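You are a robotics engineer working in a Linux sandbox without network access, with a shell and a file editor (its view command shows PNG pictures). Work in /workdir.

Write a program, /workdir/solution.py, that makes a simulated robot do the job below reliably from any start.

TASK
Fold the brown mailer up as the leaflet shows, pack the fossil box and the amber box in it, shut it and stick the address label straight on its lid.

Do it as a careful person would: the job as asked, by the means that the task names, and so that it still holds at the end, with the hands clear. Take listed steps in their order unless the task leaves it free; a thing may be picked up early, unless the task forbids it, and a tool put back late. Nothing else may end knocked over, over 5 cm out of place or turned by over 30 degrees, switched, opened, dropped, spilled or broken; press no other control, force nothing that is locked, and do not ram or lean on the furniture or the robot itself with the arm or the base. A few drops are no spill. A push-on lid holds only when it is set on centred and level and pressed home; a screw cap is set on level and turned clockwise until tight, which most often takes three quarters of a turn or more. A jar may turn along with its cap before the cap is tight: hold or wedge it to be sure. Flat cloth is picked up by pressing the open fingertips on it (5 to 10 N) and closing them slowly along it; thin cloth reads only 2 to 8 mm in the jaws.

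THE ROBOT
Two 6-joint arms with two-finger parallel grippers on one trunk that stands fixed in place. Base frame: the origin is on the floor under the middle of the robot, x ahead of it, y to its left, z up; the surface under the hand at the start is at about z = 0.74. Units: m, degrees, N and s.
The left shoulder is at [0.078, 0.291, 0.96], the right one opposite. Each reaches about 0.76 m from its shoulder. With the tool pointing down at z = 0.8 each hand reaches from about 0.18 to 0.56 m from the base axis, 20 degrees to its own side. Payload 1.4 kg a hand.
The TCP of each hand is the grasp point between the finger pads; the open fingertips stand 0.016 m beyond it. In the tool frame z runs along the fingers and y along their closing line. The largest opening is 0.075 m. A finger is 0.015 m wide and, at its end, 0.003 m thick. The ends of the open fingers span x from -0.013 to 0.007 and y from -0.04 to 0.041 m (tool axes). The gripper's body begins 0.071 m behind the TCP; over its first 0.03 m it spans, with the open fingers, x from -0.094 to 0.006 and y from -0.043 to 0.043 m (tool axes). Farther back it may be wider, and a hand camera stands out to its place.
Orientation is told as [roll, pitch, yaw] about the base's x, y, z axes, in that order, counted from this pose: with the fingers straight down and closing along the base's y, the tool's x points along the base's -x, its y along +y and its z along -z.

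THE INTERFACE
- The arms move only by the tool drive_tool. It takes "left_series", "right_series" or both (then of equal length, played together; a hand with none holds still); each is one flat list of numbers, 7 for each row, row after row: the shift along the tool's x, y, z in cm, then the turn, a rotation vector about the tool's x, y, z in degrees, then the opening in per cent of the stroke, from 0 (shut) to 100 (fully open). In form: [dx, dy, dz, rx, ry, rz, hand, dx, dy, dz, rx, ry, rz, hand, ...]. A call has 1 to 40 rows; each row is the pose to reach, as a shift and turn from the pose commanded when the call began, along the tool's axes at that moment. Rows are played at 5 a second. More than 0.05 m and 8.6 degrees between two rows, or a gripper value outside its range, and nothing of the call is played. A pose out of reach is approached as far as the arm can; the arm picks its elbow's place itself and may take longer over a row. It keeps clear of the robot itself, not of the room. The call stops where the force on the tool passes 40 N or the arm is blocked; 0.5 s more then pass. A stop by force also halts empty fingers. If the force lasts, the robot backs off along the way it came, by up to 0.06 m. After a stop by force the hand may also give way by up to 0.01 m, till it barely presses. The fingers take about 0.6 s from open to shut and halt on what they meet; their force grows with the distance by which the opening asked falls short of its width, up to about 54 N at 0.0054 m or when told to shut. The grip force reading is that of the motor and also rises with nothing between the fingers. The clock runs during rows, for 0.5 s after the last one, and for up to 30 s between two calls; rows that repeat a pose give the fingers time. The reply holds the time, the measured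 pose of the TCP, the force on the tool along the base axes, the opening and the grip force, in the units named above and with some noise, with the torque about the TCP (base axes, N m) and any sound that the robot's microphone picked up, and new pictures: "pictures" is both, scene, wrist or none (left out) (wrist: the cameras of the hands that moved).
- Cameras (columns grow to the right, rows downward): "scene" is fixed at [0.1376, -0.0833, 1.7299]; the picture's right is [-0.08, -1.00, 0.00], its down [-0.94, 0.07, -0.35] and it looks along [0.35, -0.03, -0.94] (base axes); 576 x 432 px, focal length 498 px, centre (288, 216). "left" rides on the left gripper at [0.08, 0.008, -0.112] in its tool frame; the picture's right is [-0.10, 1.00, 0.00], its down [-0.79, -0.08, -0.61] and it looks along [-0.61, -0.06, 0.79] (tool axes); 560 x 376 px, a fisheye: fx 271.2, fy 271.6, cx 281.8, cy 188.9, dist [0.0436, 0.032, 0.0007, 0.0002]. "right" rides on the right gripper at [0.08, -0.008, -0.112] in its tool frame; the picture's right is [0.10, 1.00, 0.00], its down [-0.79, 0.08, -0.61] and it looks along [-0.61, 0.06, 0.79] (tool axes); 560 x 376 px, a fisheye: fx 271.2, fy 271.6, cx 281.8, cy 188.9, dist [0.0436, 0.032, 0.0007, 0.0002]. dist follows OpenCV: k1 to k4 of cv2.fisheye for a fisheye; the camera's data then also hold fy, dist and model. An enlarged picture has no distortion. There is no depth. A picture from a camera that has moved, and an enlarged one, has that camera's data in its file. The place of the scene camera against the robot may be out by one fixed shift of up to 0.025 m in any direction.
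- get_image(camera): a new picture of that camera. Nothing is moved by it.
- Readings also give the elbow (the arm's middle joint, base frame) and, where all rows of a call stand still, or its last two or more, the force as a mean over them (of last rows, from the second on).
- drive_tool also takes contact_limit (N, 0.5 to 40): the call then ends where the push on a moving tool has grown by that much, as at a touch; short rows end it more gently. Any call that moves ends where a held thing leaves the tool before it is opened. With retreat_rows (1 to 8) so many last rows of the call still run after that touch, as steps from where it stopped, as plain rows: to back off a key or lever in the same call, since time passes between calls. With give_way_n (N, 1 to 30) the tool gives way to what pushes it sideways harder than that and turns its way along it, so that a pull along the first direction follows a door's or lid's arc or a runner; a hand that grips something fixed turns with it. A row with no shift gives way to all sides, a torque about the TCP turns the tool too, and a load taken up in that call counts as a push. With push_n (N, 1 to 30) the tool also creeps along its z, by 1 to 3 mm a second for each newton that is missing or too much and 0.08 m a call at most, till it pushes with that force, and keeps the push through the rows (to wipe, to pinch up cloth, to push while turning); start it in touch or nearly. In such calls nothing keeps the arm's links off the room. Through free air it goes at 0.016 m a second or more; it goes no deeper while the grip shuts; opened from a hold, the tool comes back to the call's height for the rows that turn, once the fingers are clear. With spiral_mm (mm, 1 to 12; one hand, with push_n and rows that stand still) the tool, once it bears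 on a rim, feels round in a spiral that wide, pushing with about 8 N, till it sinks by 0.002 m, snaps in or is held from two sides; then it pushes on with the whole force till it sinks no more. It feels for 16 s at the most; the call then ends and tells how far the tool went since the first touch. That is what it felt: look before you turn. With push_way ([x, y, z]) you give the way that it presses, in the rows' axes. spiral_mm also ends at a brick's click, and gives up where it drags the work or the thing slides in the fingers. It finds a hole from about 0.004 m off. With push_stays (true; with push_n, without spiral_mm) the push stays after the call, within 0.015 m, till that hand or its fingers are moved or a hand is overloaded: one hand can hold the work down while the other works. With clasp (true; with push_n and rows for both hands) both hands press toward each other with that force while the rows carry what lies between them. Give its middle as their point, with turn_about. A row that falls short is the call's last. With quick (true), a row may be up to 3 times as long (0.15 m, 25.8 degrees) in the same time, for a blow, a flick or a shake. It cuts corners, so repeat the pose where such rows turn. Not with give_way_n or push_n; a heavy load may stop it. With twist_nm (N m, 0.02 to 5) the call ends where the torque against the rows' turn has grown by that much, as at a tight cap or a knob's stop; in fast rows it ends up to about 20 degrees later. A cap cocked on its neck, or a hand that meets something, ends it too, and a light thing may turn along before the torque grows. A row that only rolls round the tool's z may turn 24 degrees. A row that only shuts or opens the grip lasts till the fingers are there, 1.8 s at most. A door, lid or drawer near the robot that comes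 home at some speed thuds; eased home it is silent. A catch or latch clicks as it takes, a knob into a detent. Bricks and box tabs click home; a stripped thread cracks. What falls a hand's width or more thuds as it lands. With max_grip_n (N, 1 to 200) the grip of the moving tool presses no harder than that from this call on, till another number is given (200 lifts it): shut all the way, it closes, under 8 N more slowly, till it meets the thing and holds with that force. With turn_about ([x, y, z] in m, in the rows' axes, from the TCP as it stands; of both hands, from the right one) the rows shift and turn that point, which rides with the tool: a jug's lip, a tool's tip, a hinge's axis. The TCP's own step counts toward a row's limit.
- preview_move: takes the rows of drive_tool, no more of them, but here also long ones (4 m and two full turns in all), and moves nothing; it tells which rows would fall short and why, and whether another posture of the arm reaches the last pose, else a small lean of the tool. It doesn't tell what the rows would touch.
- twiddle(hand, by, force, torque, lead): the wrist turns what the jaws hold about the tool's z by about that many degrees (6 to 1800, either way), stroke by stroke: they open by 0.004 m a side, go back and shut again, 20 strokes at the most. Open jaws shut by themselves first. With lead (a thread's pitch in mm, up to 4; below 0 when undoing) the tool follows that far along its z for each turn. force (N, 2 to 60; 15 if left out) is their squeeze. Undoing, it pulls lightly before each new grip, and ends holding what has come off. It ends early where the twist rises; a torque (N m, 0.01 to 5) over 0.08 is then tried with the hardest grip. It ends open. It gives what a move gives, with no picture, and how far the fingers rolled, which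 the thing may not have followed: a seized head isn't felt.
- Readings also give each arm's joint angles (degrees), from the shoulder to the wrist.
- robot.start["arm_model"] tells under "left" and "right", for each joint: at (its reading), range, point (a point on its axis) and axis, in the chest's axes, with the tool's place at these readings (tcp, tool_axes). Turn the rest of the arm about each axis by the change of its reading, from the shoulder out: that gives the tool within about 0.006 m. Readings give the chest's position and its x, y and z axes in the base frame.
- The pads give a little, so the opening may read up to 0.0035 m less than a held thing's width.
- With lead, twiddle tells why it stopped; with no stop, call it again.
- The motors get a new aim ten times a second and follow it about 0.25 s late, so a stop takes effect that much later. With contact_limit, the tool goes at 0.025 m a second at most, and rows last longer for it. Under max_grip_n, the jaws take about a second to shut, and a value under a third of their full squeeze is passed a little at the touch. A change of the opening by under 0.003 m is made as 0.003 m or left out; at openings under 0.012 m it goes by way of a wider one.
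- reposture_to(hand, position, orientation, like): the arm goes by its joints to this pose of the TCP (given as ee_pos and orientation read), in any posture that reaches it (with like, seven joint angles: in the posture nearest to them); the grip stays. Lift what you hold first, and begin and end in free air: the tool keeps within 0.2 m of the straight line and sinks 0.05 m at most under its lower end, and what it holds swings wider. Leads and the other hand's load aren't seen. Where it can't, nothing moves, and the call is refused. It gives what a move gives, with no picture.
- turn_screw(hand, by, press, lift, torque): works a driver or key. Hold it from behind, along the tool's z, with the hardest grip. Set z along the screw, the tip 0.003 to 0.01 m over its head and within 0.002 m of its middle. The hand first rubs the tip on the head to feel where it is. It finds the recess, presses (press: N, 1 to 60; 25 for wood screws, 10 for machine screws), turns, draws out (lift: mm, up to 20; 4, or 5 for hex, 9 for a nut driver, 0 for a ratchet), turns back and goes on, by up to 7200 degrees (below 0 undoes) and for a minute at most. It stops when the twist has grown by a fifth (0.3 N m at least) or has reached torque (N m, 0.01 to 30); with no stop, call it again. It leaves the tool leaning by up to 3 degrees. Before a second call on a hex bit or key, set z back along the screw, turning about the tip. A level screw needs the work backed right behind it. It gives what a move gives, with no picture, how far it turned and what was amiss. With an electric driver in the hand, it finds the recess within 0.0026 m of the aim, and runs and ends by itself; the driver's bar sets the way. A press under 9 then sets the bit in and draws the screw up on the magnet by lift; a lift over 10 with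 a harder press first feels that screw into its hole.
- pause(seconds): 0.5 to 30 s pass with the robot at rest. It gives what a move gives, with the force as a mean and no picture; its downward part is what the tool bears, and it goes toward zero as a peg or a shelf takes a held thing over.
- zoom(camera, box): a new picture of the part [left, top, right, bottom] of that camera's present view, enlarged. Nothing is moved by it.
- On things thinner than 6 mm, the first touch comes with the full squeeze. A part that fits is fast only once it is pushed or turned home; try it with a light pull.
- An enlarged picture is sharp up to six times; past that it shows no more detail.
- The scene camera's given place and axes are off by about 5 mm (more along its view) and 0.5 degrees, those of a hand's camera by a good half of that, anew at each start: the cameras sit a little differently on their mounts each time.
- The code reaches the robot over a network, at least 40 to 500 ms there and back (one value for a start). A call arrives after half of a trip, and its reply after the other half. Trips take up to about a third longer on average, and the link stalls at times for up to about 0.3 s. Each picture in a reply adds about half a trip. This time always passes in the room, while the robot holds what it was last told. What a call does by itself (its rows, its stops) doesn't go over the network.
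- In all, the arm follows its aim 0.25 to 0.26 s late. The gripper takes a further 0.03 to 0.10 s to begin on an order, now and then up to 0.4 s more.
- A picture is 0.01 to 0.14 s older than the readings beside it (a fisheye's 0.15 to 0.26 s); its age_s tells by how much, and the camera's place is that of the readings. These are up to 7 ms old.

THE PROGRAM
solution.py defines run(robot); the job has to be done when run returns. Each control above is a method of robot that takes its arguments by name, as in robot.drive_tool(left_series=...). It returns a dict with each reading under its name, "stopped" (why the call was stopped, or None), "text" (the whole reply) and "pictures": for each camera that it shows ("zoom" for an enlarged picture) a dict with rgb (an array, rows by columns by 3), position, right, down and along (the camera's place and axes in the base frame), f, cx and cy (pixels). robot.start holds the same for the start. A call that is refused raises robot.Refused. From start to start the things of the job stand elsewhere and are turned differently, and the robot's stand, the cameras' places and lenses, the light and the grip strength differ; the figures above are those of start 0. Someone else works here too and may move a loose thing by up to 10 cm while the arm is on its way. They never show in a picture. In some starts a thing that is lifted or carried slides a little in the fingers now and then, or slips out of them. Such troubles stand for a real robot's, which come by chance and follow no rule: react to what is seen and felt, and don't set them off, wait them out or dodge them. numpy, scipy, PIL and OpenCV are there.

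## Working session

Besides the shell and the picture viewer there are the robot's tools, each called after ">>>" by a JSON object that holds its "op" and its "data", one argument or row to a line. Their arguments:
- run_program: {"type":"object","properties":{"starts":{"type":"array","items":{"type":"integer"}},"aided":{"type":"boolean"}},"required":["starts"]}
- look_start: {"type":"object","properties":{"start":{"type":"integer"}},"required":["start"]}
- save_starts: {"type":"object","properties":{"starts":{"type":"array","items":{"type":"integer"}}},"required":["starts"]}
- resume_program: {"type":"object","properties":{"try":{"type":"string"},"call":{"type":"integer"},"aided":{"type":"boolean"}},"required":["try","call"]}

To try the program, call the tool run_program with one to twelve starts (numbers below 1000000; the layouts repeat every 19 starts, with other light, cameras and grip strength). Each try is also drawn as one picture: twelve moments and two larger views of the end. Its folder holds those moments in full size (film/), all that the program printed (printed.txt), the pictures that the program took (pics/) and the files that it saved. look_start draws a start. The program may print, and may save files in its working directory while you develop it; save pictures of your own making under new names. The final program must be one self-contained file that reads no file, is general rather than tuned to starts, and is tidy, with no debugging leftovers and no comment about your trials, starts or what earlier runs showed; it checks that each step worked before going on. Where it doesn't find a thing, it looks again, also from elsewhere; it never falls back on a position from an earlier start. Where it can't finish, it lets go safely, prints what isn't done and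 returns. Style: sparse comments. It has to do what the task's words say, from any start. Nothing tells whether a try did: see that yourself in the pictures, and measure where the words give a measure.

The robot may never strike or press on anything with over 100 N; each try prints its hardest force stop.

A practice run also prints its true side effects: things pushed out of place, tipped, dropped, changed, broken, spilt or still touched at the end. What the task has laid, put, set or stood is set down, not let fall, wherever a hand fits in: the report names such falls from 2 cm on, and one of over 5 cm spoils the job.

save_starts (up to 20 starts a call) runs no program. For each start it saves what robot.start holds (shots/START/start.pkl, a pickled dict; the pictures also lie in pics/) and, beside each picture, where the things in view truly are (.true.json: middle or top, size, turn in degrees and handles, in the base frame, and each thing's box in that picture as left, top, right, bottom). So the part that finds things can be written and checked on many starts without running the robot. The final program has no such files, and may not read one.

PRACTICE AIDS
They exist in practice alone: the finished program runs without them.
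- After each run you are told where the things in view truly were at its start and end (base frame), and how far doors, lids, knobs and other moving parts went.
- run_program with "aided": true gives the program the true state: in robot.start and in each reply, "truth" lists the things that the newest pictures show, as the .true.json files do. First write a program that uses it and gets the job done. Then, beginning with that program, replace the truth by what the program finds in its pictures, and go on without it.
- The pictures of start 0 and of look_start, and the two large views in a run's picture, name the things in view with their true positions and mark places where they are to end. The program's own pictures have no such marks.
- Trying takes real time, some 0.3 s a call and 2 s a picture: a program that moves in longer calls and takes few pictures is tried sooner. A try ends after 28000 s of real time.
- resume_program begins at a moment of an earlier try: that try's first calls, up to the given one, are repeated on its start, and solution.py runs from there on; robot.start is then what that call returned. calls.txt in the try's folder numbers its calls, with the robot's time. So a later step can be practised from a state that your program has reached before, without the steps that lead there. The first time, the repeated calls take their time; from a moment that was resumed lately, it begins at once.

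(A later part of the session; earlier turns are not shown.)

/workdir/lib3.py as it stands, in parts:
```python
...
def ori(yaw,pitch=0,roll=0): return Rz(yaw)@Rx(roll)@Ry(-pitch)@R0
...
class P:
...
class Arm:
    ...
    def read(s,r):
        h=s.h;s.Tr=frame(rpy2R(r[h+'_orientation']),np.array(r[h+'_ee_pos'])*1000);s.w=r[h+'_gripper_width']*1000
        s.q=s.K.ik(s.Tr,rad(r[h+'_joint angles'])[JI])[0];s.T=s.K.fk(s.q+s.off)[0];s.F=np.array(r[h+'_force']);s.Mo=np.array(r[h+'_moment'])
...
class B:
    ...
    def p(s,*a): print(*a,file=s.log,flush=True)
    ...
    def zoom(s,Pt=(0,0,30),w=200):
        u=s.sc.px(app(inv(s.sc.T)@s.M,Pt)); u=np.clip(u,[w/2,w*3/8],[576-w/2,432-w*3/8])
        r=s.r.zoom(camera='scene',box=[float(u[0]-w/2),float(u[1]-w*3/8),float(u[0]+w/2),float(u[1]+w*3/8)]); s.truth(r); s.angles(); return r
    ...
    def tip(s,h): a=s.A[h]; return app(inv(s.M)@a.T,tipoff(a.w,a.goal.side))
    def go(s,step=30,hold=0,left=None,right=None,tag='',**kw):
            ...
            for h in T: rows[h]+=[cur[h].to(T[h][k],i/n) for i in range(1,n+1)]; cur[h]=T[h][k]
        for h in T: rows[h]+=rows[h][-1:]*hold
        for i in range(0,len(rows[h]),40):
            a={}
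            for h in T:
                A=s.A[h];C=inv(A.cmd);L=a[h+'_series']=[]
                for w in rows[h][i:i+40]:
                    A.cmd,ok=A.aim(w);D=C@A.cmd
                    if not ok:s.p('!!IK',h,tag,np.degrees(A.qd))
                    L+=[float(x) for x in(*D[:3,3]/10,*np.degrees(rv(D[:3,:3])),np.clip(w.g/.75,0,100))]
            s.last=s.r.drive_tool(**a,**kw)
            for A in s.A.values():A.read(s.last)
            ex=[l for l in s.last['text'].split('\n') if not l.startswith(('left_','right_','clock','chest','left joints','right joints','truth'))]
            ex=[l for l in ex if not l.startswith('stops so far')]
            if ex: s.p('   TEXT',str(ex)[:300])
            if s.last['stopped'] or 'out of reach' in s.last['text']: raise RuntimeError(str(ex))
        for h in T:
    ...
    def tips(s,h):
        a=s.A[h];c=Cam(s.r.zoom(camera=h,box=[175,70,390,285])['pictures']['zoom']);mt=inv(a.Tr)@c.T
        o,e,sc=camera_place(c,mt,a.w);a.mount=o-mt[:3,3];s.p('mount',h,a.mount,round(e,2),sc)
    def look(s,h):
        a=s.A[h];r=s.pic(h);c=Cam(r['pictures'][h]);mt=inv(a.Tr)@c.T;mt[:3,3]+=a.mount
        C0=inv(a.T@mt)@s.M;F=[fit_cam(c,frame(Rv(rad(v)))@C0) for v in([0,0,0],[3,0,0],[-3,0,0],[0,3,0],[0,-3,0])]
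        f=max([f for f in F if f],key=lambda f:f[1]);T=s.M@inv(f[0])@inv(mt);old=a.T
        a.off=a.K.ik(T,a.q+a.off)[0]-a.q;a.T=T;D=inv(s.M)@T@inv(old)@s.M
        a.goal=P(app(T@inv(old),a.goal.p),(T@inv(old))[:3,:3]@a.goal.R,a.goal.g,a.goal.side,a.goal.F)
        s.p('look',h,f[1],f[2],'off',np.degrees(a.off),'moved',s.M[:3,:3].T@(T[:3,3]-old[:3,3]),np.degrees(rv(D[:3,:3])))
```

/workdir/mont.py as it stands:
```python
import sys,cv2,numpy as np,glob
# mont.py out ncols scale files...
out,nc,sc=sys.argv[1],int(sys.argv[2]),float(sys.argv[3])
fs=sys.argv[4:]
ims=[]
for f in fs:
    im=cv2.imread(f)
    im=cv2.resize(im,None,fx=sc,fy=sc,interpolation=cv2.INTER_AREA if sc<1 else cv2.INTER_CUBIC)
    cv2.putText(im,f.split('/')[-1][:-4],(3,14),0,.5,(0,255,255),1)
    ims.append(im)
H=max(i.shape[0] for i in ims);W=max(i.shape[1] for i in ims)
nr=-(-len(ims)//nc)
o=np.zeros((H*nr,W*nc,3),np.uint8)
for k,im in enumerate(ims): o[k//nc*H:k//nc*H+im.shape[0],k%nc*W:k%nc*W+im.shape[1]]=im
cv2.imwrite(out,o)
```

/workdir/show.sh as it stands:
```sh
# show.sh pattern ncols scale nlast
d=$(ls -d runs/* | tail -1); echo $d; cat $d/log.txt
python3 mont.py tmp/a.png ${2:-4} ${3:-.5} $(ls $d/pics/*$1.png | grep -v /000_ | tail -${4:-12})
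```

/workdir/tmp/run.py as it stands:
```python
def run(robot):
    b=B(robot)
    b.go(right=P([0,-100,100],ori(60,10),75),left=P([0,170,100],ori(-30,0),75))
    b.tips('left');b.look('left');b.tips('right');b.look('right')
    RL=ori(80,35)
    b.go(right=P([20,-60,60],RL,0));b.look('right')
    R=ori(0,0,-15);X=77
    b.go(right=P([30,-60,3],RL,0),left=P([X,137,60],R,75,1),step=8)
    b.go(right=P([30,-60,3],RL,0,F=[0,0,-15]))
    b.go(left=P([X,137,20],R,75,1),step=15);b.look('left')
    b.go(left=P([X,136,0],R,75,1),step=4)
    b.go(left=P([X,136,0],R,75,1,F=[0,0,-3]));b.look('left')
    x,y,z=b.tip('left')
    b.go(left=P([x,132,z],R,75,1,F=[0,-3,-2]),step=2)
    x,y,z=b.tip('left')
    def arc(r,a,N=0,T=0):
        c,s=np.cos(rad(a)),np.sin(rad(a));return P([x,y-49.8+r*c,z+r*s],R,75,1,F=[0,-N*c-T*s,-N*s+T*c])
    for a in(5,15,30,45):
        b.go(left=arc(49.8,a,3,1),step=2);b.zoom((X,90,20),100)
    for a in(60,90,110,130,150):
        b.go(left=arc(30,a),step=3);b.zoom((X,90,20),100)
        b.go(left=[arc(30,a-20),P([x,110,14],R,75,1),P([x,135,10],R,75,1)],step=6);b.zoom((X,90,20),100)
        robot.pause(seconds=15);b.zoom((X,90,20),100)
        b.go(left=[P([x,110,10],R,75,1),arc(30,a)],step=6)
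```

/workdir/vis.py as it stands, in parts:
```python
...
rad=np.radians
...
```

View /workdir/tmp/a.png

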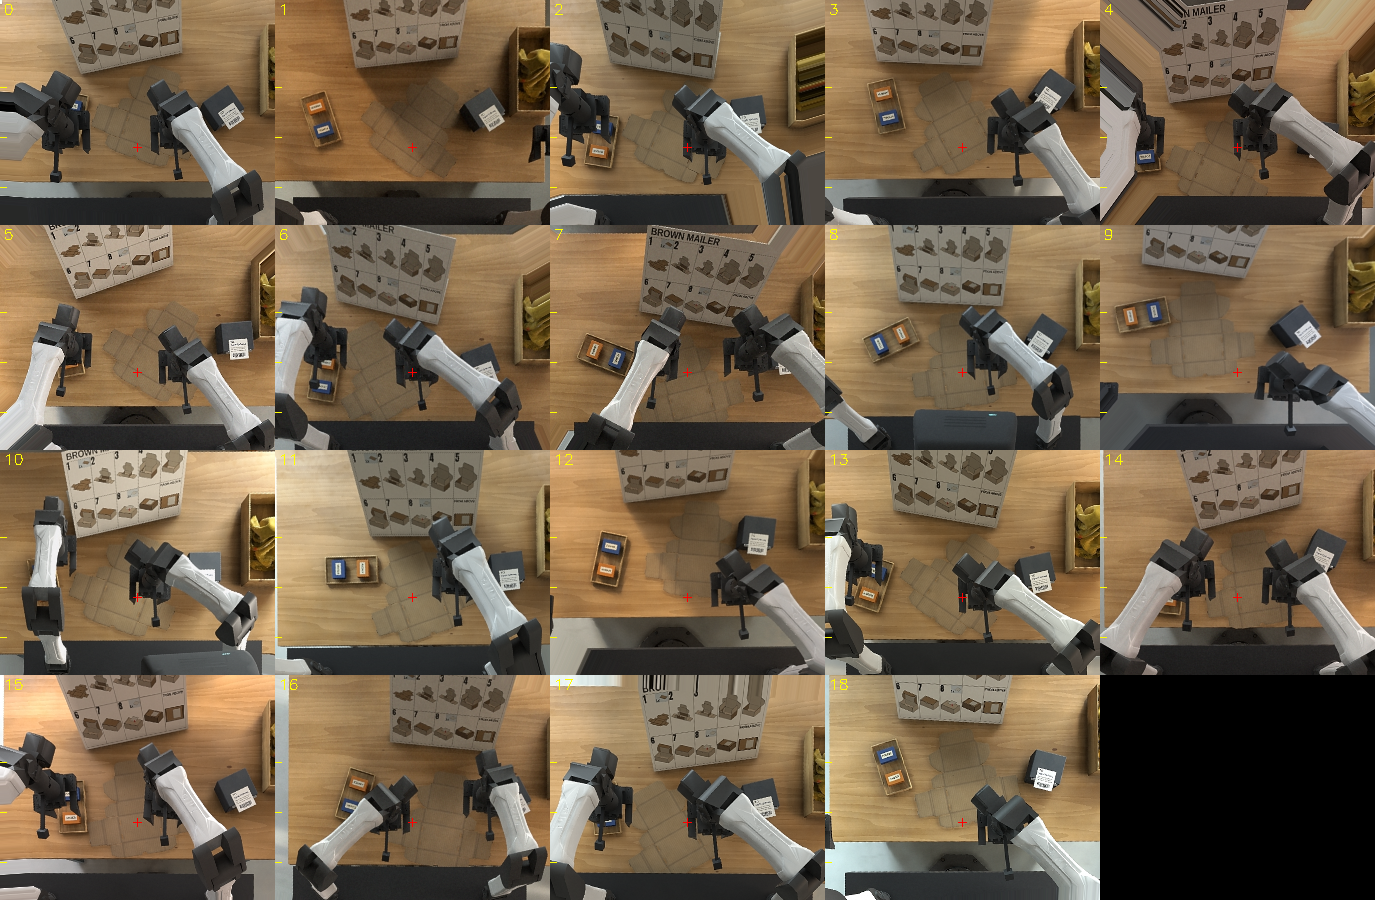

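```bash
cd /workdir && python3 - <<'E'
s=open('lib3.py').read()
s=s.replace("if not ok:s.p('!!IK',h,tag,np.degrees(A.qd))","if not ok:raise RuntimeError(('IK',h,tag,np.degrees(A.qd)))")
open('lib3.py','w').write(s)
s=open('tmp/run.py').read()
s=s.replace("b.go(left=P([x,132,z],R,75,1,F=[0,-3,-2]),step=2)","b.go(left=P([x,132,z],R,75,1,F=[0,-4,-3]),step=2);b.go(left=P([x,132,z],R,75,1,F=[0,-7,-3]),step=2)")
s=s.replace("for a in(5,15,30,45):\n        b.go(left=arc(49.8,a,3,1),step=2)","for a in(5,10,15,20,30,45):\n        b.go(left=arc(49.8,a,7 if a<40 else 3,1.5),step=3)")
s=s.replace("RL=ori(80,35)","RL=ori(80,40)").replace("F=[0,0,-15]","F=[0,0,-22]").replace("P([30,-60,3]","P([45,-70,3]")
s=s.replace("(60,90,110,130,150)","(60,90,110,130)")
open('tmp/run.py','w').write(s)
E
cat vis.py lib3.py tmp/run.py > solution.py
```

```text
(no output)
```

>>> {"op": "run_program", "data": {
  "starts": [15],
  "aided": true
}}

```text
start 15: the program ran to its end; ended at 126 s after 56 calls; force stops 0; side effects: swap box is still touched; swap box left back ear is still touched; picture: runs/016_start15/film.png
truly, at the start (base frame, m): brown mailer middle [0.359, -0.015, 0.741], turned -81.0 degrees; fossil box middle [0.484, 0.263, 0.753], turned -87.0 degrees; brown mailer inside top [0.363, -0.015, 0.743], turned -81.0 degrees; amber box middle [0.388, 0.258, 0.753], turned -87.0 degrees; address label middle [0.444, -0.408, 0.815], turned -64.0 degrees; brown mailer right front ear middle [0.295, -0.133, 0.741], turned to -0.0 degrees (shut 90.0, open 0.0); brown mailer left inner wall middle [0.33, 0.163, 0.741], turned to 0.0 degrees (shut 90.0, open 0.0); brown mailer right outer wall middle [0.378, -0.129, 0.741], turned to -0.0 degrees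 (shut 90.0, open 0.0); brown mailer left wall top middle [0.335, 0.131, 0.741], turned to 0.0 degrees (shut 90.0, open 0.0); brown mailer right wall top middle [0.383, -0.162, 0.741], turned to 0.0 degrees (shut 90.0, open 0.0); brown mailer left outer wall middle [0.341, 0.099, 0.741], turned to -0.0 degrees (shut 90.0, open 0.0); brown mailer front wall middle [0.277, -0.028, 0.741], turned to 0.0 degrees (shut 90.0, open 0.0); brown mailer right inner wall middle [0.388, -0.194, 0.741], turned to 0.0 degrees (shut 90.0, open 0.0); swap tray middle [0.436, 0.26, 0.746], turned -87.0 degrees; brown mailer left back ear middle [0.423, 0.103, 0.741], turned to 0.0 degrees (shut 90.0, open 0.0); brown mailer right back ear middle [0.457, -0.107, 0.741], turned to 0.0 degrees (shut 90.0, open 0.0)
truly, at the end (base frame, m): brown mailer middle [0.36, -0.015, 0.742], turned -81.0 degrees; fossil box middle [0.484, 0.263, 0.753], turned -87.0 degrees; brown mailer inside top [0.364, -0.015, 0.743], turned -81.0 degrees; amber box middle [0.388, 0.258, 0.753], turned -87.0 degrees; address label middle [0.444, -0.408, 0.815], turned -64.0 degrees; brown mailer left back ear middle [0.43, 0.069, 0.763], turned to 113.1 degrees (shut 90.0, open 0.0); brown mailer right back ear middle [0.457, -0.108, 0.742], turned to 0.0 degrees (shut 90.0, open 0.0); brown mailer back wall middle [0.443, -0.003, 0.741], turned to 0.0 degrees (shut 90.0, open 0.0); brown mailer right outer wall middle [0.378, -0.13, 0.742], turned to 0.0 degrees (shut 90.0, open 0.0); brown mailer right wall top middle [0.383, -0.162, 0.742], turned to -0.0 degrees (shut 90.0, open 0.0); brown mailer lid middle [0.524, 0.01, 0.742], turned to -0.0 degrees (shut 90.0, open 0.0); brown mailer left outer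 wall middle [0.343, 0.099, 0.742], turned to 0.0 degrees (shut 90.0, open 0.0); brown mailer right inner wall middle [0.388, -0.194, 0.742], turned to -0.0 degrees (shut 90.0, open 0.0); brown mailer left lid wing middle [0.51, 0.105, 0.742], turned to -0.0 degrees (shut 90.0, open 0.0); brown mailer right lid wing middle [0.539, -0.085, 0.742], turned to 0.0 degrees (shut 90.0, open 0.0); brown mailer right front ear middle [0.295, -0.133, 0.742], turned to 0.0 degrees (shut 90.0, open 0.0)
truly, parts that move: brown mailer right front ear turns from 90 (shut) to 0 (open) degrees: -0 at the start, -0 to -0 on the way, 0 at the end; brown mailer left inner wall turns from 90 (shut) to 0 (open) degrees: 0 at the start, 0 to 0 on the way, -0 at the end; brown mailer right outer wall turns from 90 (shut) to 0 (open) degrees: -0 at the start, -0 to -0 on the way, 0 at the end; brown mailer left wall top turns from 90 (shut) to 0 (open) degrees: 0 at the start, 0 to 0 on the way, -0 at the end; brown mailer right wall top turns from 90 (shut) to 0 (open) degrees: 0 at the start, 0 to 0 on the way, -0 at the end; brown mailer left outer wall turns from 90 (shut) to 0 (open) degrees: -0 at the start, -0 to -0 on the way, 0 at the end; brown mailer front wall turns from 90 (shut) to 0 (open) degrees: 0 at the start, 0 to 0 on the way, 0 at the end; brown mailer right inner wall turns from 90 (shut) to 0 (open) degrees: 0 at the start, 0 to 0 on the way, -0 at the end
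```

```bash
cd /workdir && bash show.sh zoom 5 .4 15
```

```text
runs/016_start15
 l t 3.5 want [  0. 170. 100.] err [-1.7  1.6 -0.8] rot [0.3 0.3 0.2] F [-0.4 -0.3  0.7] w 75.0 
 r t 3.5 want [   0. -100.  100.] err [-2.7 -1.6 -4.6] rot [-0.1  0.4  0.3] F [-1.6 -0.4  0.2] w 75.0 
mount left [-3.5 -0.6  1.9] 0.12 0.5772149
   t 3.5 [0.359, -0.015, 0.741] -81.0 0 {}
look left 173 372 off [-1.7 -1.3  1.7 -0.9 -2.5  1.8] moved [-2.7  2.   0.9] [-2.4  1.   3.5]
mount right [-5.6  0.7  4.8] 0.26 0.50001496
   t 3.5 [0.359, -0.015, 0.741] -81.0 0 {}
look right 193 349 off [-2.8  1.8 -1.7  3.5 -2.5  1.4] moved [ -5.2 -11.6  -3.5] [ 1.1  4.5 -3.9]
 r t 7.5 want [ 20. -60.  60.] err [-1.6 -0.4 -2.4] rot [-0.2  0.1 -0.2] F [-2.1 -0.6  0.8] w 0.0 
   t 7.5 [0.359, -0.015, 0.741] -81.0 0 {}
look right 88 159 off [-3.1  2.4 -2.5  5.1 -3.1  0.8] moved [-1.3 -1.1 -0.8] [0.2 1.1 0.3]
 l t 11.2 want [ 77. 137.  60.] err [ 1.2 -0.8 -0.5] rot [-0.  -0.2 -0.1] F [ 0.6 -0.7 -0.1] w 75.0 
 r t 11.2 want [ 45. -70.   3.] err [ 1.9 -0.1  1.8] rot [ 0.2 -0.1 -0.1] F [-0.6  0.9  0.5] w 0.0 
 r t 13.7 want [ 45. -70.   3.] err [-4.  -0.9 -4.1] rot [-0.5  1.3  0.2] F [-0.3  1.9 22.7] w 0.0 
 l t 14.9 want [ 77. 137.  20.] err [-1.5 -0.2 -3.2] rot [-0.1  0.4  0. ] F [ 1.3 -0.   1. ] w 75.0 
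   t 14.9 [0.359, -0.015, 0.742] -81.0 0 {}
look left 111 249 off [-1.2 -1.7  3.3 -2.6 -2.6  1.9] moved [-4.2 -1.4 -3.3] [-0.3 -0.4 -0.4]
 l t 17.1 want [ 77. 136.   0.] err [-1.1 -0.1 -0.1] rot [-0.3  0.1  0.1] F [-1.2  1.1  2.3] w 75.0 
 l t 18.1 want [ 77. 136.   0.] err [-1.   0.1 -0.4] rot [-0.1  0.3  0.1] F [-3.7  1.   3.8] w 74.9 
   t 18.1 [0.359, -0.015, 0.742] -81.0 0 {}
look left 96 232 off [-1.1 -1.8  3.3 -2.4 -2.5  2. ] moved [-0.6 -0.4  0.8] [0.1 0.  0. ]
 l t 19.7 want [ 75.3 132.    0.5] err [-1.3 -0.6  0.2] rot [-0.3  0.5  0.1] F [-1.5  5.   5.7] w 75.0 
 l t 20.9 want [ 75.3 132.    0.5] err [-0.3 -3.7  0.8] rot [-0.8  0.4  0.2] F [1.2 6.1 4. ] w 75.0 
 l t 22.1 want [ 75.1 128.2   5.6] err [ 0.4 -0.7  1.4] rot [-0.5  0.2  0. ] F [ 1.5  6.7 -1. ] w 75.0 
   t 22.1 [0.359, -0.015, 0.742] -81.0 0 {'left back ear': 5.6}
 l t 23.4 want [ 75.1 127.6   9.9] err [ 0.9 -0.9 -0.1] rot [-0.6  0.1  0. ] F [ 0.6  8.  -0.7] w 75.0 
   t 23.4 [0.36, -0.015, 0.742] -81.0 0 {'left back ear': 9.1}
 l t 24.6 want [ 75.1 126.6  14.1] err [ 1.3 -0.3 -1.1] rot [-0.5  0.1 -0.1] F [-0.3  8.4  0.1] w 75.0 
   t 24.6 [0.36, -0.015, 0.742] -81.0 0 {'left back ear': 13.4}
 l t 25.8 want [ 75.1 125.3  18.3] err [ 1.3  0.2 -2.8] rot [ 0.  -0.1 -0.2] F [-0.9  8.2  0. ] w 75.0 
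   t 25.8 [0.36, -0.015, 0.742] -81.0 0 {'left back ear': 16.1}
 l t 27.2 want [ 75.1 121.7  26.2] err [ 1.9  1.5 -3.1] rot [ 0.2 -0.2 -0. ] F [0.1 6.2 1.3] w 75.0 
   t 27.2 [0.36, -0.015, 0.742] -81.0 0 {'left back ear': 25.3}
 l t 29.0 want [ 75.1 113.8  36.5] err [ 2.2  2.1 -1.2] rot [ 0.5 -0.4  0.2] F [-1.9  4.9 -0.1] w 75.0 
   t 29.0 [0.36, -0.015, 0.742] -81.0 0 {'left back ear': 43.5}
 l t 31.5 want [75.1 93.5 27.2] err [ 1.9 26.6  1.1] rot [ 4.7 -0.   0.7] F [-0.1  7.   2.7] w 75.0 
   t 31.5 [0.36, -0.015, 0.742] -81.0 0 {'left back ear': 33.1}
 l t 34.1 want [ 75.1 135.   10. ] err [-1.  3. -2.] rot [0.3 0.2 0.1] F [ 0.9 -0.8 -0.5] w 75.0 
   t 34.1 [0.36, -0.015, 0.742] -81.0 0 {'left back ear': 14.2}
   t 34.1 [0.36, -0.015, 0.742] -81.0 0 {'left back ear': 14.2}
 l t 52.5 want [75.1 93.5 27.2] err [ 1.5 28.4 -2.9] rot [ 5.5 -0.2  0.4] F [0.5 5.  0.9] w 75.0 
 l t 54.4 want [75.1 78.5 31.3] err [-3.6 14.7 -1.9] rot [3.2 0.6 0.2] F [-1.6  2.7  0. ] w 75.0 
   t 54.4 [0.36, -0.015, 0.742] -81.0 0 {'left back ear': 71.1}
 l t 57.6 want [ 75.1 135.   10. ] err [-1.7  0.9 -1.8] rot [0.4 0.2 0.1] F [ 2.1 -0.   0.1] w 75.0 
   t 57.6 [0.36, -0.015, 0.742] -81.0 0 {'left back ear': 34.5}
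   t 57.6 [0.36, -0.015, 0.742] -81.0 0 {'left back ear': 34.5}
 l t 76.7 want [75.1 78.5 31.3] err [-0.6  8.3 -4.5] rot [ 1.4  0.6 -0.1] F [-1.   2.7 -1. ] w 75.0 
 l t 78.1 want [75.1 68.3 29.4] err [-0.5  9.7 -1.7] rot [1.7 0.6 0. ] F [-0.8  3.5 -0.9] w 75.0 
   t 78.1 [0.36, -0.015, 0.742] -81.0 0 {'left back ear': 96.1}
 l t 81.5 want [ 75.1 135.   10. ] err [-3.1  0.7 -1.7] rot [0.4 0.2 0.2] F [ 1.7 -0.9 -0.7] w 75.0 
   t 81.5 [0.36, -0.015, 0.742] -81.0 0 {'left back ear': 48.2}
   t 81.5 [0.36, -0.015, 0.742] -81.0 0 {'left back ear': 48.2}
 l t 100.8 want [75.1 68.3 29.4] err [-1.4 11.2 -5.7] rot [ 2.2  0.7 -0. ] F [-1.5  3.6  0.2] w 75.0 
 l t 102.2 want [75.1 59.3 24.2] err [-1.4 13.4 -0.8] rot [2.2 0.7 0.3] F [0.6 1.9 1.5] w 75.0 
   t 102.2 [0.36, -0.015, 0.742] -81.0 0 {'left back ear': 110.6}
 l t 106.0 want [ 75.1 135.   10. ] err [-1.8  1.6 -2.3] rot [ 0.4  0.3 -0. ] F [ 1.5 -0.5 -1.1] w 75.0 
   t 106.0 [0.36, -0.015, 0.742] -81.0 0 {'left back ear': 56.5}
   t 106.0 [0.36, -0.015, 0.742] -81.0 0 {'left back ear': 56.5}
 l t 125.5 want [75.1 59.3 24.2] err [-0.6 13.5 -3.8] rot [2.6 0.5 0.1] F [-0.7  3.3 -0.1] w 75.0 
```

View /workdir/tmp/a.png

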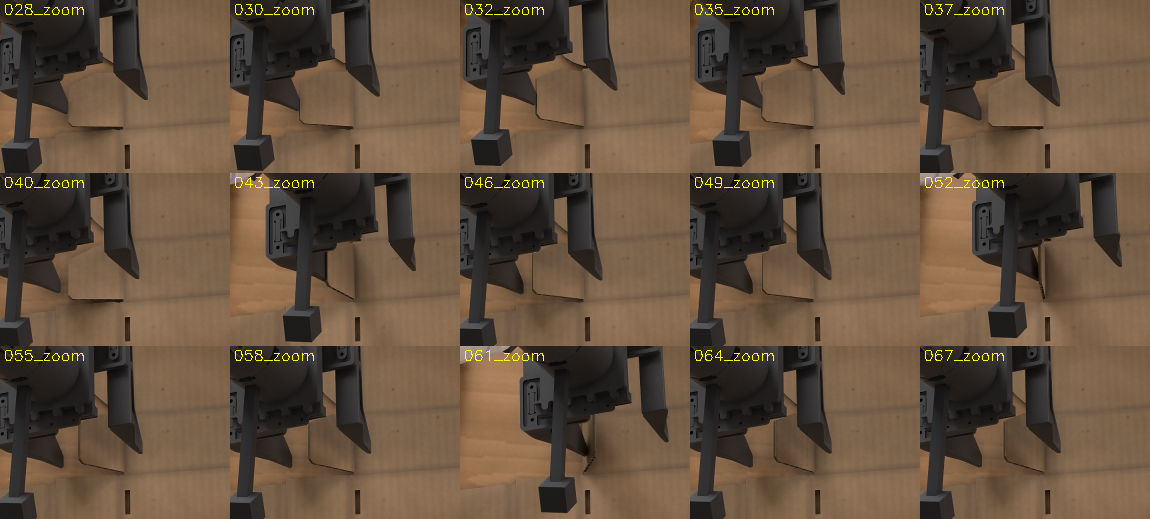

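```bash
cd /workdir
python3 - <<'E'
s=open('/workdir/tmp/run.py').read()
s=s[:s.index("    for a in(5,10")]+'''    b.go(left=[arc(49.8,a,7 if a<40 else 4,1.5) for a in(5,10,20,30,40,52)],step=4)
    b.go(left=[arc(43,65,2,2),arc(39,85,1,2)],step=4);b.zoom((X,90,20),100)
    def cyc(a,hold=0,n=1,T=2):
        for i in range(n):
            b.go(left=[arc(39,t,0,T) for t in np.linspace(90,a,5)],step=6)
            if hold:robot.pause(seconds=hold)
            b.zoom((X,90,20),100)
            b.go(left=[arc(39,t,0,0) for t in np.linspace(a,40,7)],step=8)
        b.zoom((X,90,20),100)
    cyc(110);cyc(110,30);cyc(110,0,3);cyc(140);cyc(160,T=2.5);cyc(176,T=3);cyc(176,10,T=10)
'''
open('/workdir/tmp/run.py','w').write(s)
E
cat vis.py lib3.py tmp/run.py > solution.py
```

```text
(no output)
```

>>> {"op": "run_program", "data": {
  "starts": [15],
  "aided": true
}}

```text
start 15: the program ran to its end; ended at 123 s after 55 calls; force stops 0; side effects: swap box is still touched; swap box left back ear is still touched; picture: runs/017_start15/film.png
truly, at the start (base frame, m): brown mailer middle [0.359, -0.015, 0.741], turned -81.0 degrees; fossil box middle [0.484, 0.263, 0.753], turned -87.0 degrees; brown mailer inside top [0.363, -0.015, 0.743], turned -81.0 degrees; amber box middle [0.388, 0.258, 0.753], turned -87.0 degrees; address label middle [0.444, -0.408, 0.815], turned -64.0 degrees; brown mailer right front ear middle [0.295, -0.133, 0.741], turned to -0.0 degrees (shut 90.0, open 0.0); brown mailer left inner wall middle [0.33, 0.163, 0.741], turned to 0.0 degrees (shut 90.0, open 0.0); brown mailer right outer wall middle [0.378, -0.129, 0.741], turned to -0.0 degrees (shut 90.0, open 0.0); brown mailer left wall top middle [0.335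, 0.131, 0.741], turned to 0.0 degrees (shut 90.0, open 0.0); brown mailer right wall top middle [0.383, -0.162, 0.741], turned to 0.0 degrees (shut 90.0, open 0.0); brown mailer left outer wall middle [0.341, 0.099, 0.741], turned to -0.0 degrees (shut 90.0, open 0.0); brown mailer front wall middle [0.277, -0.028, 0.741], turned to 0.0 degrees (shut 90.0, open 0.0); brown mailer right inner wall middle [0.388, -0.194, 0.741], turned to 0.0 degrees (shut 90.0, open 0.0); swap tray middle [0.436, 0.26, 0.746], turned -87.0 degrees; brown mailer left back ear middle [0.423, 0.103, 0.741], turned to 0.0 degrees (shut 90.0, open 0.0); brown mailer right back ear middle [0.457, -0.107, 0.741], turned to 0.0 degrees (shut 90.0, open 0.0)
truly, at the end (base frame, m): brown mailer middle [0.36, -0.015, 0.742], turned -81.0 degrees; fossil box middle [0.484, 0.263, 0.753], turned -87.0 degrees; brown mailer inside top [0.364, -0.015, 0.743], turned -81.0 degrees; amber box middle [0.388, 0.258, 0.753], turned -87.0 degrees; address label middle [0.444, -0.408, 0.815], turned -64.0 degrees; brown mailer left back ear middle [0.425, 0.098, 0.756], turned to 36.6 degrees (shut 90.0, open 0.0); brown mailer right back ear middle [0.457, -0.108, 0.742], turned to 0.0 degrees (shut 90.0, open 0.0); brown mailer right outer wall middle [0.378, -0.129, 0.742], turned to 0.0 degrees (shut 90.0, open 0.0); brown mailer right wall top middle [0.383, -0.162, 0.742], turned to -0.0 degrees (shut 90.0, open 0.0); brown mailer back wall middle [0.443, -0.002, 0.741], turned to 0.0 degrees (shut 90.0, open 0.0); brown mailer left outer wall middle [0.342, 0.099, 0.742], turned to -0.0 degrees (shut 90.0, open 0.0); brown mailer left lid wing middle [0.509, 0.105, 0.742], turned to 0.0 degrees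 (shut 90.0, open 0.0); brown mailer right inner wall middle [0.388, -0.194, 0.742], turned to -0.0 degrees (shut 90.0, open 0.0); brown mailer left wall top middle [0.337, 0.131, 0.742], turned to -0.0 degrees (shut 90.0, open 0.0); brown mailer right lid wing middle [0.539, -0.085, 0.742], turned to 0.0 degrees (shut 90.0, open 0.0); brown mailer lid middle [0.523, 0.01, 0.742], turned to 0.0 degrees (shut 90.0, open 0.0)
truly, parts that move: brown mailer right front ear turns from 90 (shut) to 0 (open) degrees: -0 at the start, -0 to -0 on the way, 0 at the end; brown mailer left inner wall turns from 90 (shut) to 0 (open) degrees: 0 at the start, 0 to 0 on the way, -0 at the end; brown mailer right outer wall turns from 90 (shut) to 0 (open) degrees: -0 at the start, -0 to -0 on the way, 0 at the end; brown mailer left wall top turns from 90 (shut) to 0 (open) degrees: 0 at the start, 0 to 0 on the way, -0 at the end; brown mailer right wall top turns from 90 (shut) to 0 (open) degrees: 0 at the start, 0 to 0 on the way, -0 at the end; brown mailer left outer wall turns from 90 (shut) to 0 (open) degrees: -0 at the start, -0 to -0 on the way, -0 at the end; brown mailer front wall turns from 90 (shut) to 0 (open) degrees: 0 at the start, 0 to 0 on the way, 0 at the end; brown mailer right inner wall turns from 90 (shut) to 0 (open) degrees: 0 at the start, 0 to 0 on the way, -0 at the end
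```

```bash
cd /workdir && bash show.sh zoom 5 .4 10 | tail -42
```

```text
 l t 17.7 want [ 77. 136.   0.] err [ 1.6 -1.   0.6] rot [-0.4 -0.5 -0. ] F [-2.3  1.1  4.5] w 74.9 
   t 17.7 [0.359, -0.015, 0.742] -81.0 0 {}
look left 98 232 off [-1.1 -1.7  3.2 -2.4 -2.5  2.2] moved [-0.3 -0.2 -0.4] [-0.2 -0.  -0. ]
 l t 19.5 want [ 78.4 132.    0.1] err [-0.4 -2.7  0.3] rot [-0.7  0.   0.1] F [-1.3  4.8  3.8] w 75.0 
 l t 20.5 want [ 78.4 132.    0.1] err [ 0.  -3.7  0.6] rot [-0.8  0.1  0. ] F [-0.   6.1  3.4] w 75.0 
 l t 24.4 want [ 78.4 109.2  40. ] err [ 1.7  1.1 -0.1] rot [ 0.3 -0.6 -0.1] F [-2.   4.1  1.5] w 75.0 
 l t 26.6 want [78.4 81.9 39.6] err [ 2.  -4.9 11.5] rot [-0.9 -0.8 -0. ] F [-1.   1.8  3.8] w 75.0 
   t 26.6 [0.36, -0.015, 0.742] -81.0 0 {'left back ear': 93.5}
 l t 28.4 want [78.4 65.2 37.4] err [ 2.6 -9.6  8.5] rot [-2.2 -0.8 -0.1] F [ 0.3 -0.2  0.8] w 75.0 
   t 28.4 [0.36, -0.015, 0.742] -81.0 0 {'left back ear': 119.5}
 l t 30.6 want [ 78.4 108.4  25.8] err [-2.9  0.1 -1.3] rot [-0.3  0.6 -0.2] F [ 1.8 -1.9  1. ] w 75.0 
   t 30.6 [0.36, -0.015, 0.742] -81.0 0 {'left back ear': 61.5}
 l t 33.5 want [78.4 65.2 37.4] err [ 1.8 -7.  -0.7] rot [-1.2 -0.3 -0.2] F [-2.1  1.7  0. ] w 75.0 
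   t 33.5 [0.36, -0.015, 0.742] -81.0 0 {'left back ear': 125.2}
 l t 66.3 want [ 78.4 108.4  25.8] err [-1.3  0.7 -2.4] rot [0.2 0.4 0.2] F [ 0.7 -1.5 -0.4] w 75.0 
   t 66.3 [0.36, -0.015, 0.742] -81.0 0 {'left back ear': 74.2}
 l t 69.1 want [78.4 65.2 37.4] err [ 0.4 -5.2  0.7] rot [-1.3 -0.4 -0. ] F [-1.6  2.   0.2] w 75.0 
   t 69.1 [0.36, -0.015, 0.742] -81.0 0 {'left back ear': 120.4}
 l t 71.4 want [ 78.4 108.4  25.8] err [-1.2  2.  -3. ] rot [0.3 0.2 0.1] F [ 1.5 -1.8  0.1] w 75.0 
 l t 74.0 want [78.4 65.2 37.4] err [ 1.8 -5.7 -1.2] rot [-1.2 -0.5 -0.1] F [-1.6  1.3  0.9] w 75.0 
   t 74.0 [0.36, -0.015, 0.742] -81.0 0 {'left back ear': 122.0}
 l t 76.2 want [ 78.4 108.4  25.8] err [-0.6  0.7 -1.5] rot [0.2 0.2 0.1] F [ 0.4 -0.2 -0.5] w 75.0 
 l t 78.9 want [78.4 65.2 37.4] err [ 1.  -5.  -0.5] rot [-1.2 -0.5 -0.1] F [-1.   1.9  1.5] w 75.0 
   t 78.9 [0.36, -0.015, 0.742] -81.0 0 {'left back ear': 121.1}
 l t 81.1 want [ 78.4 108.4  25.8] err [-0.3  1.2 -2.3] rot [ 0.1 -0.1  0.1] F [ 1.3 -1.5 -0.3] w 75.0 
   t 81.1 [0.36, -0.015, 0.742] -81.0 0 {'left back ear': 74.2}
 l t 84.7 want [78.4 48.7 25.8] err [ 2.6 -4.  -2.5] rot [-0.6 -0.4 -0.2] F [-0.5  1.5 -0.6] w 75.0 
   t 84.7 [0.36, -0.015, 0.742] -81.0 0 {'left back ear': 150.5}
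 l t 88.3 want [ 78.4 108.4  25.8] err [-2.2  1.1 -2.2] rot [0.2 0.1 0.1] F [-0.8 -0.5  0.2] w 75.0 
   t 88.3 [0.36, -0.015, 0.742] -81.0 0 {'left back ear': 81.7}
 l t 91.9 want [78.4 41.9 14.1] err [ 1.3 -4.3 -4.1] rot [-0.6 -0.3 -0.1] F [-2.8  3.2  2.2] w 75.0 
   t 91.9 [0.36, -0.015, 0.742] -81.0 0 {'left back ear': 172.0}
 l t 95.4 want [ 78.4 108.4  25.8] err [-1.9  0.  -1.6] rot [ 0.1  0.1 -0.1] F [-0.7  0.4 -0.7] w 75.0 
   t 95.4 [0.36, -0.015, 0.742] -81.0 0 {'left back ear': 91.5}
 l t 99.9 want [78.4 39.6  3.4] err [ 2.1 -2.   6.1] rot [-0.4 -0.1  0.1] F [-0.6  1.1  7.1] w 74.9 
   t 99.9 [0.36, -0.015, 0.742] -81.0 0 {'left back ear': 172.0}
 l t 103.6 want [ 78.4 108.4  25.8] err [-1.5  0.7 -1.6] rot [ 0.2  0.3 -0.1] F [ 1.8 -0.5 -0.2] w 75.0 
   t 103.6 [0.36, -0.015, 0.742] -81.0 0 {'left back ear': 98.1}
 l t 108.0 want [78.4 39.6  3.4] err [  5. -17.  -0.] rot [-3.  -1.2 -0.1] F [-0.5  0.4  9.6] w 74.7 
   t 108.0 [0.36, -0.015, 0.742] -81.0 0 {'left back ear': 98.1}
 l t 122.7 want [ 78.4 108.4  25.8] err [-1.3 -1.1 -0.3] rot [-0.5  0.3  0.1] F [ 2.  -1.  -0.4] w 75.0 
   t 122.7 [0.36, -0.015, 0.742] -81.0 0 {'left back ear': 36.6}
```

View /workdir/tmp/a.png

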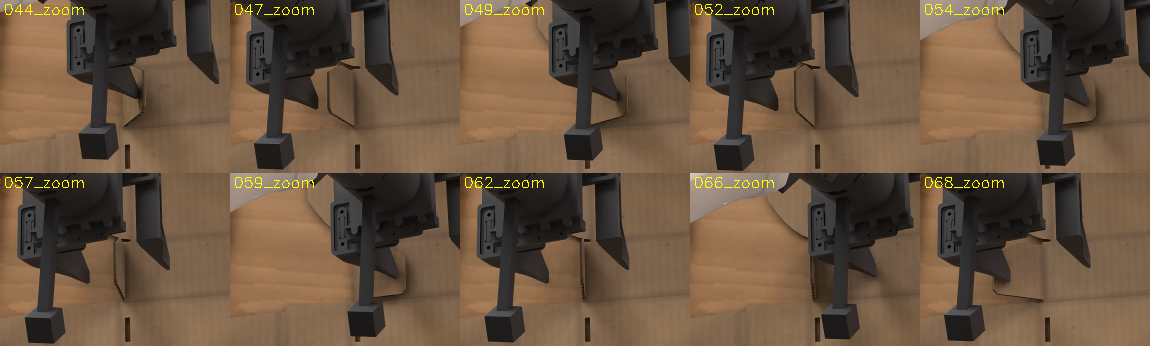

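```bash
cd /workdir
cat > exp.py <<'E'
def start(robot):
    b=B(robot)
    b.go(right=P([0,-100,100],ori(60,10),75),left=P([0,170,100],ori(-30,0),75))
    b.tips('left');b.look('left');b.tips('right');b.look('right');return b
def hold(b,h,p,R,F=20):
    b.go(**{h:P([*p,50],R,0)});b.look(h);b.go(**{h:P([*p,3],R,0)},step=8);b.go(**{h:P([*p,3],R,0,F=[0,0,-F])})
class Flap:
    def __init__(s,b,h,O,d,L,R,side,g=25): s.b,s.h,s.O,s.d,s.L,s.R,s.side,s.g=b,h,np.array([*O,0.]),np.array([*d,0.]),L,R,side,g
    def at(s,r,a,N=0,T=0,R=None):
        u=s.d*np.cos(rad(a))+[0,0,np.sin(rad(a))];t=-s.d*np.sin(rad(a))+[0,0,np.cos(rad(a))]
        return P(s.O+u*r,s.R if R is None else R,s.g,s.side,F=-N*u+T*t)
    def go(s,w,**k): return s.b.go(**{s.h:w},**k)
    def catch(s,N=7):
        b=s.b;W=lambda r,z,F=(0,0,0):P(s.O+s.d*r+[0,0,z],s.R,s.g,s.side,F)
        s.go(W(s.L+5,60));s.go(W(s.L+5,20),step=15);b.look(s.h)
        s.go(W(s.L+4,0),step=4);s.go(W(s.L+4,0,[0,0,-3]));z=b.tip(s.h)[2]
        s.go([W(s.L,z,-s.d*N*k+[0,0,-3]) for k in(.5,1)],step=2)
        s.O=b.tip(s.h)-s.d*s.L
E
cat > tmp/run.py <<'E'
def run(robot):
    b=start(robot)
    hold(b,'right',(140,-55),ori(70,40))
    f=Flap(b,'left',(175,74.7),(0,1),47.5,ori(0,12,-15),1);f.catch(8)
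    Z=lambda:b.zoom((120,60,30),160)
    f.go([f.at(47.5,a,8 if a<40 else 5,2) for a in(5,10,20,30,40,52)],step=4);Z()
    f.go([f.at(41,65,2,2),f.at(37,85,1,2)]+[f.at(37,a,0,3) for a in(100,120,140,160,170)],step=5);Z()
    robot.pause(seconds=3)
    f.go([f.at(37,a) for a in(160,140,120,100,80,60)]+[f.at(70,70),f.at(70,130)],step=8);Z()
    f.side=-1;f.R=ori(0,12,10)
    f.go([f.at(70,130),f.at(37,115)]+[f.at(37,a,0,-2) for a in(100,80,60)],step=6);Z()
    f.go([f.at(37,a) for a in(80,100,120)],step=6);Z()
    f.go([f.at(37,a,0,-3) for a in(100,80,60,40,20,8)],step=6);Z();robot.pause(seconds=3)
    f.go([f.at(37,a) for a in(20,40,60,80,100,120)],step=6);Z()
E
cat vis.py lib3.py exp.py tmp/run.py > solution.py
```

```text
(no output)
```

>>> {"op": "run_program", "data": {
  "starts": [15],
  "aided": true
}}

```text
start 15: the program crashed; ended at 41 s after 22 calls; force stops 0; side effects: swap box lid is still touched; picture: runs/018_start15/film.png
truly, at the start (base frame, m): brown mailer middle [0.359, -0.015, 0.741], turned -81.0 degrees; fossil box middle [0.484, 0.263, 0.753], turned -87.0 degrees; brown mailer inside top [0.363, -0.015, 0.743], turned -81.0 degrees; amber box middle [0.388, 0.258, 0.753], turned -87.0 degrees; address label middle [0.444, -0.408, 0.815], turned -64.0 degrees; brown mailer right front ear middle [0.295, -0.133, 0.741], turned to -0.0 degrees (shut 90.0, open 0.0); brown mailer left inner wall middle [0.33, 0.163, 0.741], turned to 0.0 degrees (shut 90.0, open 0.0); brown mailer right outer wall middle [0.378, -0.129, 0.741], turned to -0.0 degrees (shut 90.0, open 0.0); brown mailer left wall top middle [0.335, 0.131, 0.741], turned to 0.0 degrees (shut 90.0, open 0.0); brown mailer right wall top middle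 [0.383, -0.162, 0.741], turned to 0.0 degrees (shut 90.0, open 0.0); brown mailer left outer wall middle [0.341, 0.099, 0.741], turned to -0.0 degrees (shut 90.0, open 0.0); brown mailer front wall middle [0.277, -0.028, 0.741], turned to 0.0 degrees (shut 90.0, open 0.0); brown mailer right inner wall middle [0.388, -0.194, 0.741], turned to 0.0 degrees (shut 90.0, open 0.0); swap tray middle [0.436, 0.26, 0.746], turned -87.0 degrees; brown mailer left back ear middle [0.423, 0.103, 0.741], turned to 0.0 degrees (shut 90.0, open 0.0); brown mailer right back ear middle [0.457, -0.107, 0.741], turned to 0.0 degrees (shut 90.0, open 0.0)
truly, at the end (base frame, m): brown mailer middle [0.36, -0.015, 0.742], turned -81.0 degrees; fossil box middle [0.484, 0.263, 0.753], turned -87.0 degrees; brown mailer inside top [0.364, -0.014, 0.743], turned -81.0 degrees; amber box middle [0.388, 0.258, 0.753], turned -87.0 degrees; address label middle [0.444, -0.408, 0.815], turned -64.0 degrees; brown mailer right lid wing middle [0.539, -0.083, 0.742], turned to 0.2 degrees (shut 90.0, open 0.0); brown mailer lid middle [0.523, 0.012, 0.741], turned to 0.0 degrees (shut 90.0, open 0.0); brown mailer right back ear middle [0.458, -0.107, 0.742], turned to 0.1 degrees (shut 90.0, open 0.0); brown mailer back wall middle [0.442, -0.002, 0.741], turned to -0.0 degrees (shut 90.0, open 0.0); brown mailer tuck flap middle [0.6, 0.024, 0.742], turned to 0.0 degrees (shut 90.0, open 0.0); brown mailer left lid wing middle [0.508, 0.106, 0.742], turned to 0.0 degrees (shut 90.0, open 0.0); brown mailer right outer wall middle [0.378, -0.129, 0.742], turned to 0.0 degrees (shut 90.0, open 0.0); brown mailer right wall top middle [0.384, -0.162, 0.742], turned to -0.0 degrees (shut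 90.0, open 0.0); brown mailer left back ear middle [0.424, 0.103, 0.742], turned to 0.0 degrees (shut 90.0, open 0.0); brown mailer right inner wall middle [0.389, -0.193, 0.742], turned to -0.0 degrees (shut 90.0, open 0.0); brown mailer right front ear middle [0.296, -0.133, 0.742], turned to 0.0 degrees (shut 90.0, open 0.0)
truly, parts that move: brown mailer right front ear turns from 90 (shut) to 0 (open) degrees: -0 at the start, -0 to -0 on the way, 0 at the end; brown mailer left inner wall turns from 90 (shut) to 0 (open) degrees: 0 at the start, 0 to 0 on the way, -0 at the end; brown mailer right outer wall turns from 90 (shut) to 0 (open) degrees: -0 at the start, -0 to -0 on the way, 0 at the end; brown mailer left wall top turns from 90 (shut) to 0 (open) degrees: 0 at the start, 0 to 0 on the way, -0 at the end; brown mailer right wall top turns from 90 (shut) to 0 (open) degrees: 0 at the start, 0 to 0 on the way, -0 at the end; brown mailer left outer wall turns from 90 (shut) to 0 (open) degrees: -0 at the start, -0 to -0 on the way, -0 at the end; brown mailer front wall turns from 90 (shut) to 0 (open) degrees: 0 at the start, 0 to 0 on the way, 0 at the end; brown mailer right inner wall turns from 90 (shut) to 0 (open) degrees: 0 at the start, 0 to 0 on the way, -0 at the end
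Traceback (most recent call last):
  File "solution.py", line 287, in run
    f.go([f.at(70,130),f.at(37,115)]+[f.at(37,a,0,-2) for a in(100,80,60)],step=6);Z()
    ~~~~^^^^^^^^^^^^^^^^^^^^^^^^^^^^^^^^^^^^^^^^^^^^^^^^^^^^^^^^^^^^^^^^^^^^^^^^^^
  File "solution.py", line 270, in go
    def go(s,w,**k): return s.b.go(**{s.h:w},**k)
                            ~~~~~~^^^^^^^^^^^^^^^
  File "solution.py", line 235, in go
    if not ok:raise RuntimeError(('IK',h,tag,np.degrees(A.qd)))
              ^^^^^^^^^^^^^^^^^^^^^^^^^^^^^^^^^^^^^^^^^^^^^^^^^
RuntimeError: ('IK', 'left', '', array([32.6, 73.3, 23.7, 66.3, 97.2, 38.2]))
```

```bash
cd /workdir && bash show.sh zoom 4 .4 7 | tail -26
```

```text
 l t 3.4 want [  0. 170. 100.] err [-2.4  1.3 -1.1] rot [0.6 0.4 0.1] F [-0.4 -0.3  0.7] w 75.0 
 r t 3.4 want [   0. -100.  100.] err [-1.5 -0.6 -2.9] rot [0.  0.2 0.2] F [1.1 0.4 0.6] w 75.0 
mount left [-3.4 -0.5  1.9] 0.15 0.5721956
   t 3.4 [0.359, -0.015, 0.741] -81.0 0 {}
look left 173 372 off [-1.9 -1.5  2.  -1.2 -2.7  1.6] moved [-2.7  2.8  0.7] [-2.6  1.   3.4]
mount right [-6.3  0.9  4.5] 0.53 0.5087877
   t 3.4 [0.359, -0.015, 0.741] -81.0 0 {}
look right 194 347 off [-3.   1.6 -1.3  3.2 -2.7  1. ] moved [ -5.4 -13.1  -4.3] [ 1.3  4.4 -3.8]
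 r t 7.2 want [140. -55.  50.] err [0.2 0.5 0.3] rot [-0.1 -0.4 -0. ] F [-4.1 -1.   0.4] w 0.0 
   t 7.2 [0.359, -0.015, 0.741] -81.0 0 {}
look right 89 136 off [-2.3  1.7 -1.7  4.1 -2.5  2.2] moved [-3.8  5.8  0.7] [-0.   1.2 -0.2]
 r t 9.6 want [140. -55.   3.] err [0.4 1.1 2.4] rot [ 0.3 -0.1  0.2] F [-0.6  0.6  0.5] w 0.0 
 r t 11.8 want [140. -55.   3.] err [-6.9  0.7 -6. ] rot [-0.1  1.1  0.4] F [ 0.4  0.6 20.2] w 0.0 
 l t 13.9 want [175.  127.2  60. ] err [ 0.8 -0.9 -1.4] rot [-0.2 -0.3 -0.1] F [-2.1  1.6 -0.7] w 25.0 
 l t 15.1 want [175.  127.2  20. ] err [-1.9  0.9 -1. ] rot [-0.   0.1 -0.1] F [-0.2  0.1 -0.2] w 25.0 
   t 15.1 [0.36, -0.015, 0.742] -81.0 0 {}
look left 44 141 off [-1.4  1.5 -4.3  7.1 -3.3  2.1] moved [-7.5 -2.8  0.9] [ 1.5  4.8 -0.1]
 l t 17.3 want [175.  126.2   0. ] err [-4.   1.1  7.2] rot [ 0.2  0.9 -0.1] F [-0.4 -0.1  4.5] w 25.0 
 l t 18.3 want [175.  126.2   0. ] err [-4.2  1.1  6.5] rot [ 0.   0.7 -0.1] F [ 0.4 -0.4  6. ] w 25.0 
 l t 20.1 want [175.  122.2   6.5] err [ -3.4 -41.1  12.2] rot [-7.1 -0.7 -2.5] F [-1.2  0.9  0.7] w 25.0 
 l t 26.0 want [171.6  62.8  56.1] err [ -4.3 -25.4  -0.4] rot [-4.2  0.1 -1.5] F [-1.9  1.1 -0.3] w 25.0 
   t 26.0 [0.36, -0.015, 0.742] -81.0 0 {}
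 l t 30.6 want [171.6  -2.9  25.1] err [-3.9  0.1 -7.5] rot [ 0.5  0.7 -0. ] F [-0.6  0.1  0.8] w 25.0 
   t 30.6 [0.36, -0.015, 0.742] -81.0 0 {}
 l t 40.4 want [171.6 -11.4  72.3] err [ 1.2 12.   3.2] rot [1.6 0.4 0.7] F [1.4 1.3 3.9] w 24.8 
   t 40.4 [0.36, -0.015, 0.742] -81.0 0 {}
```

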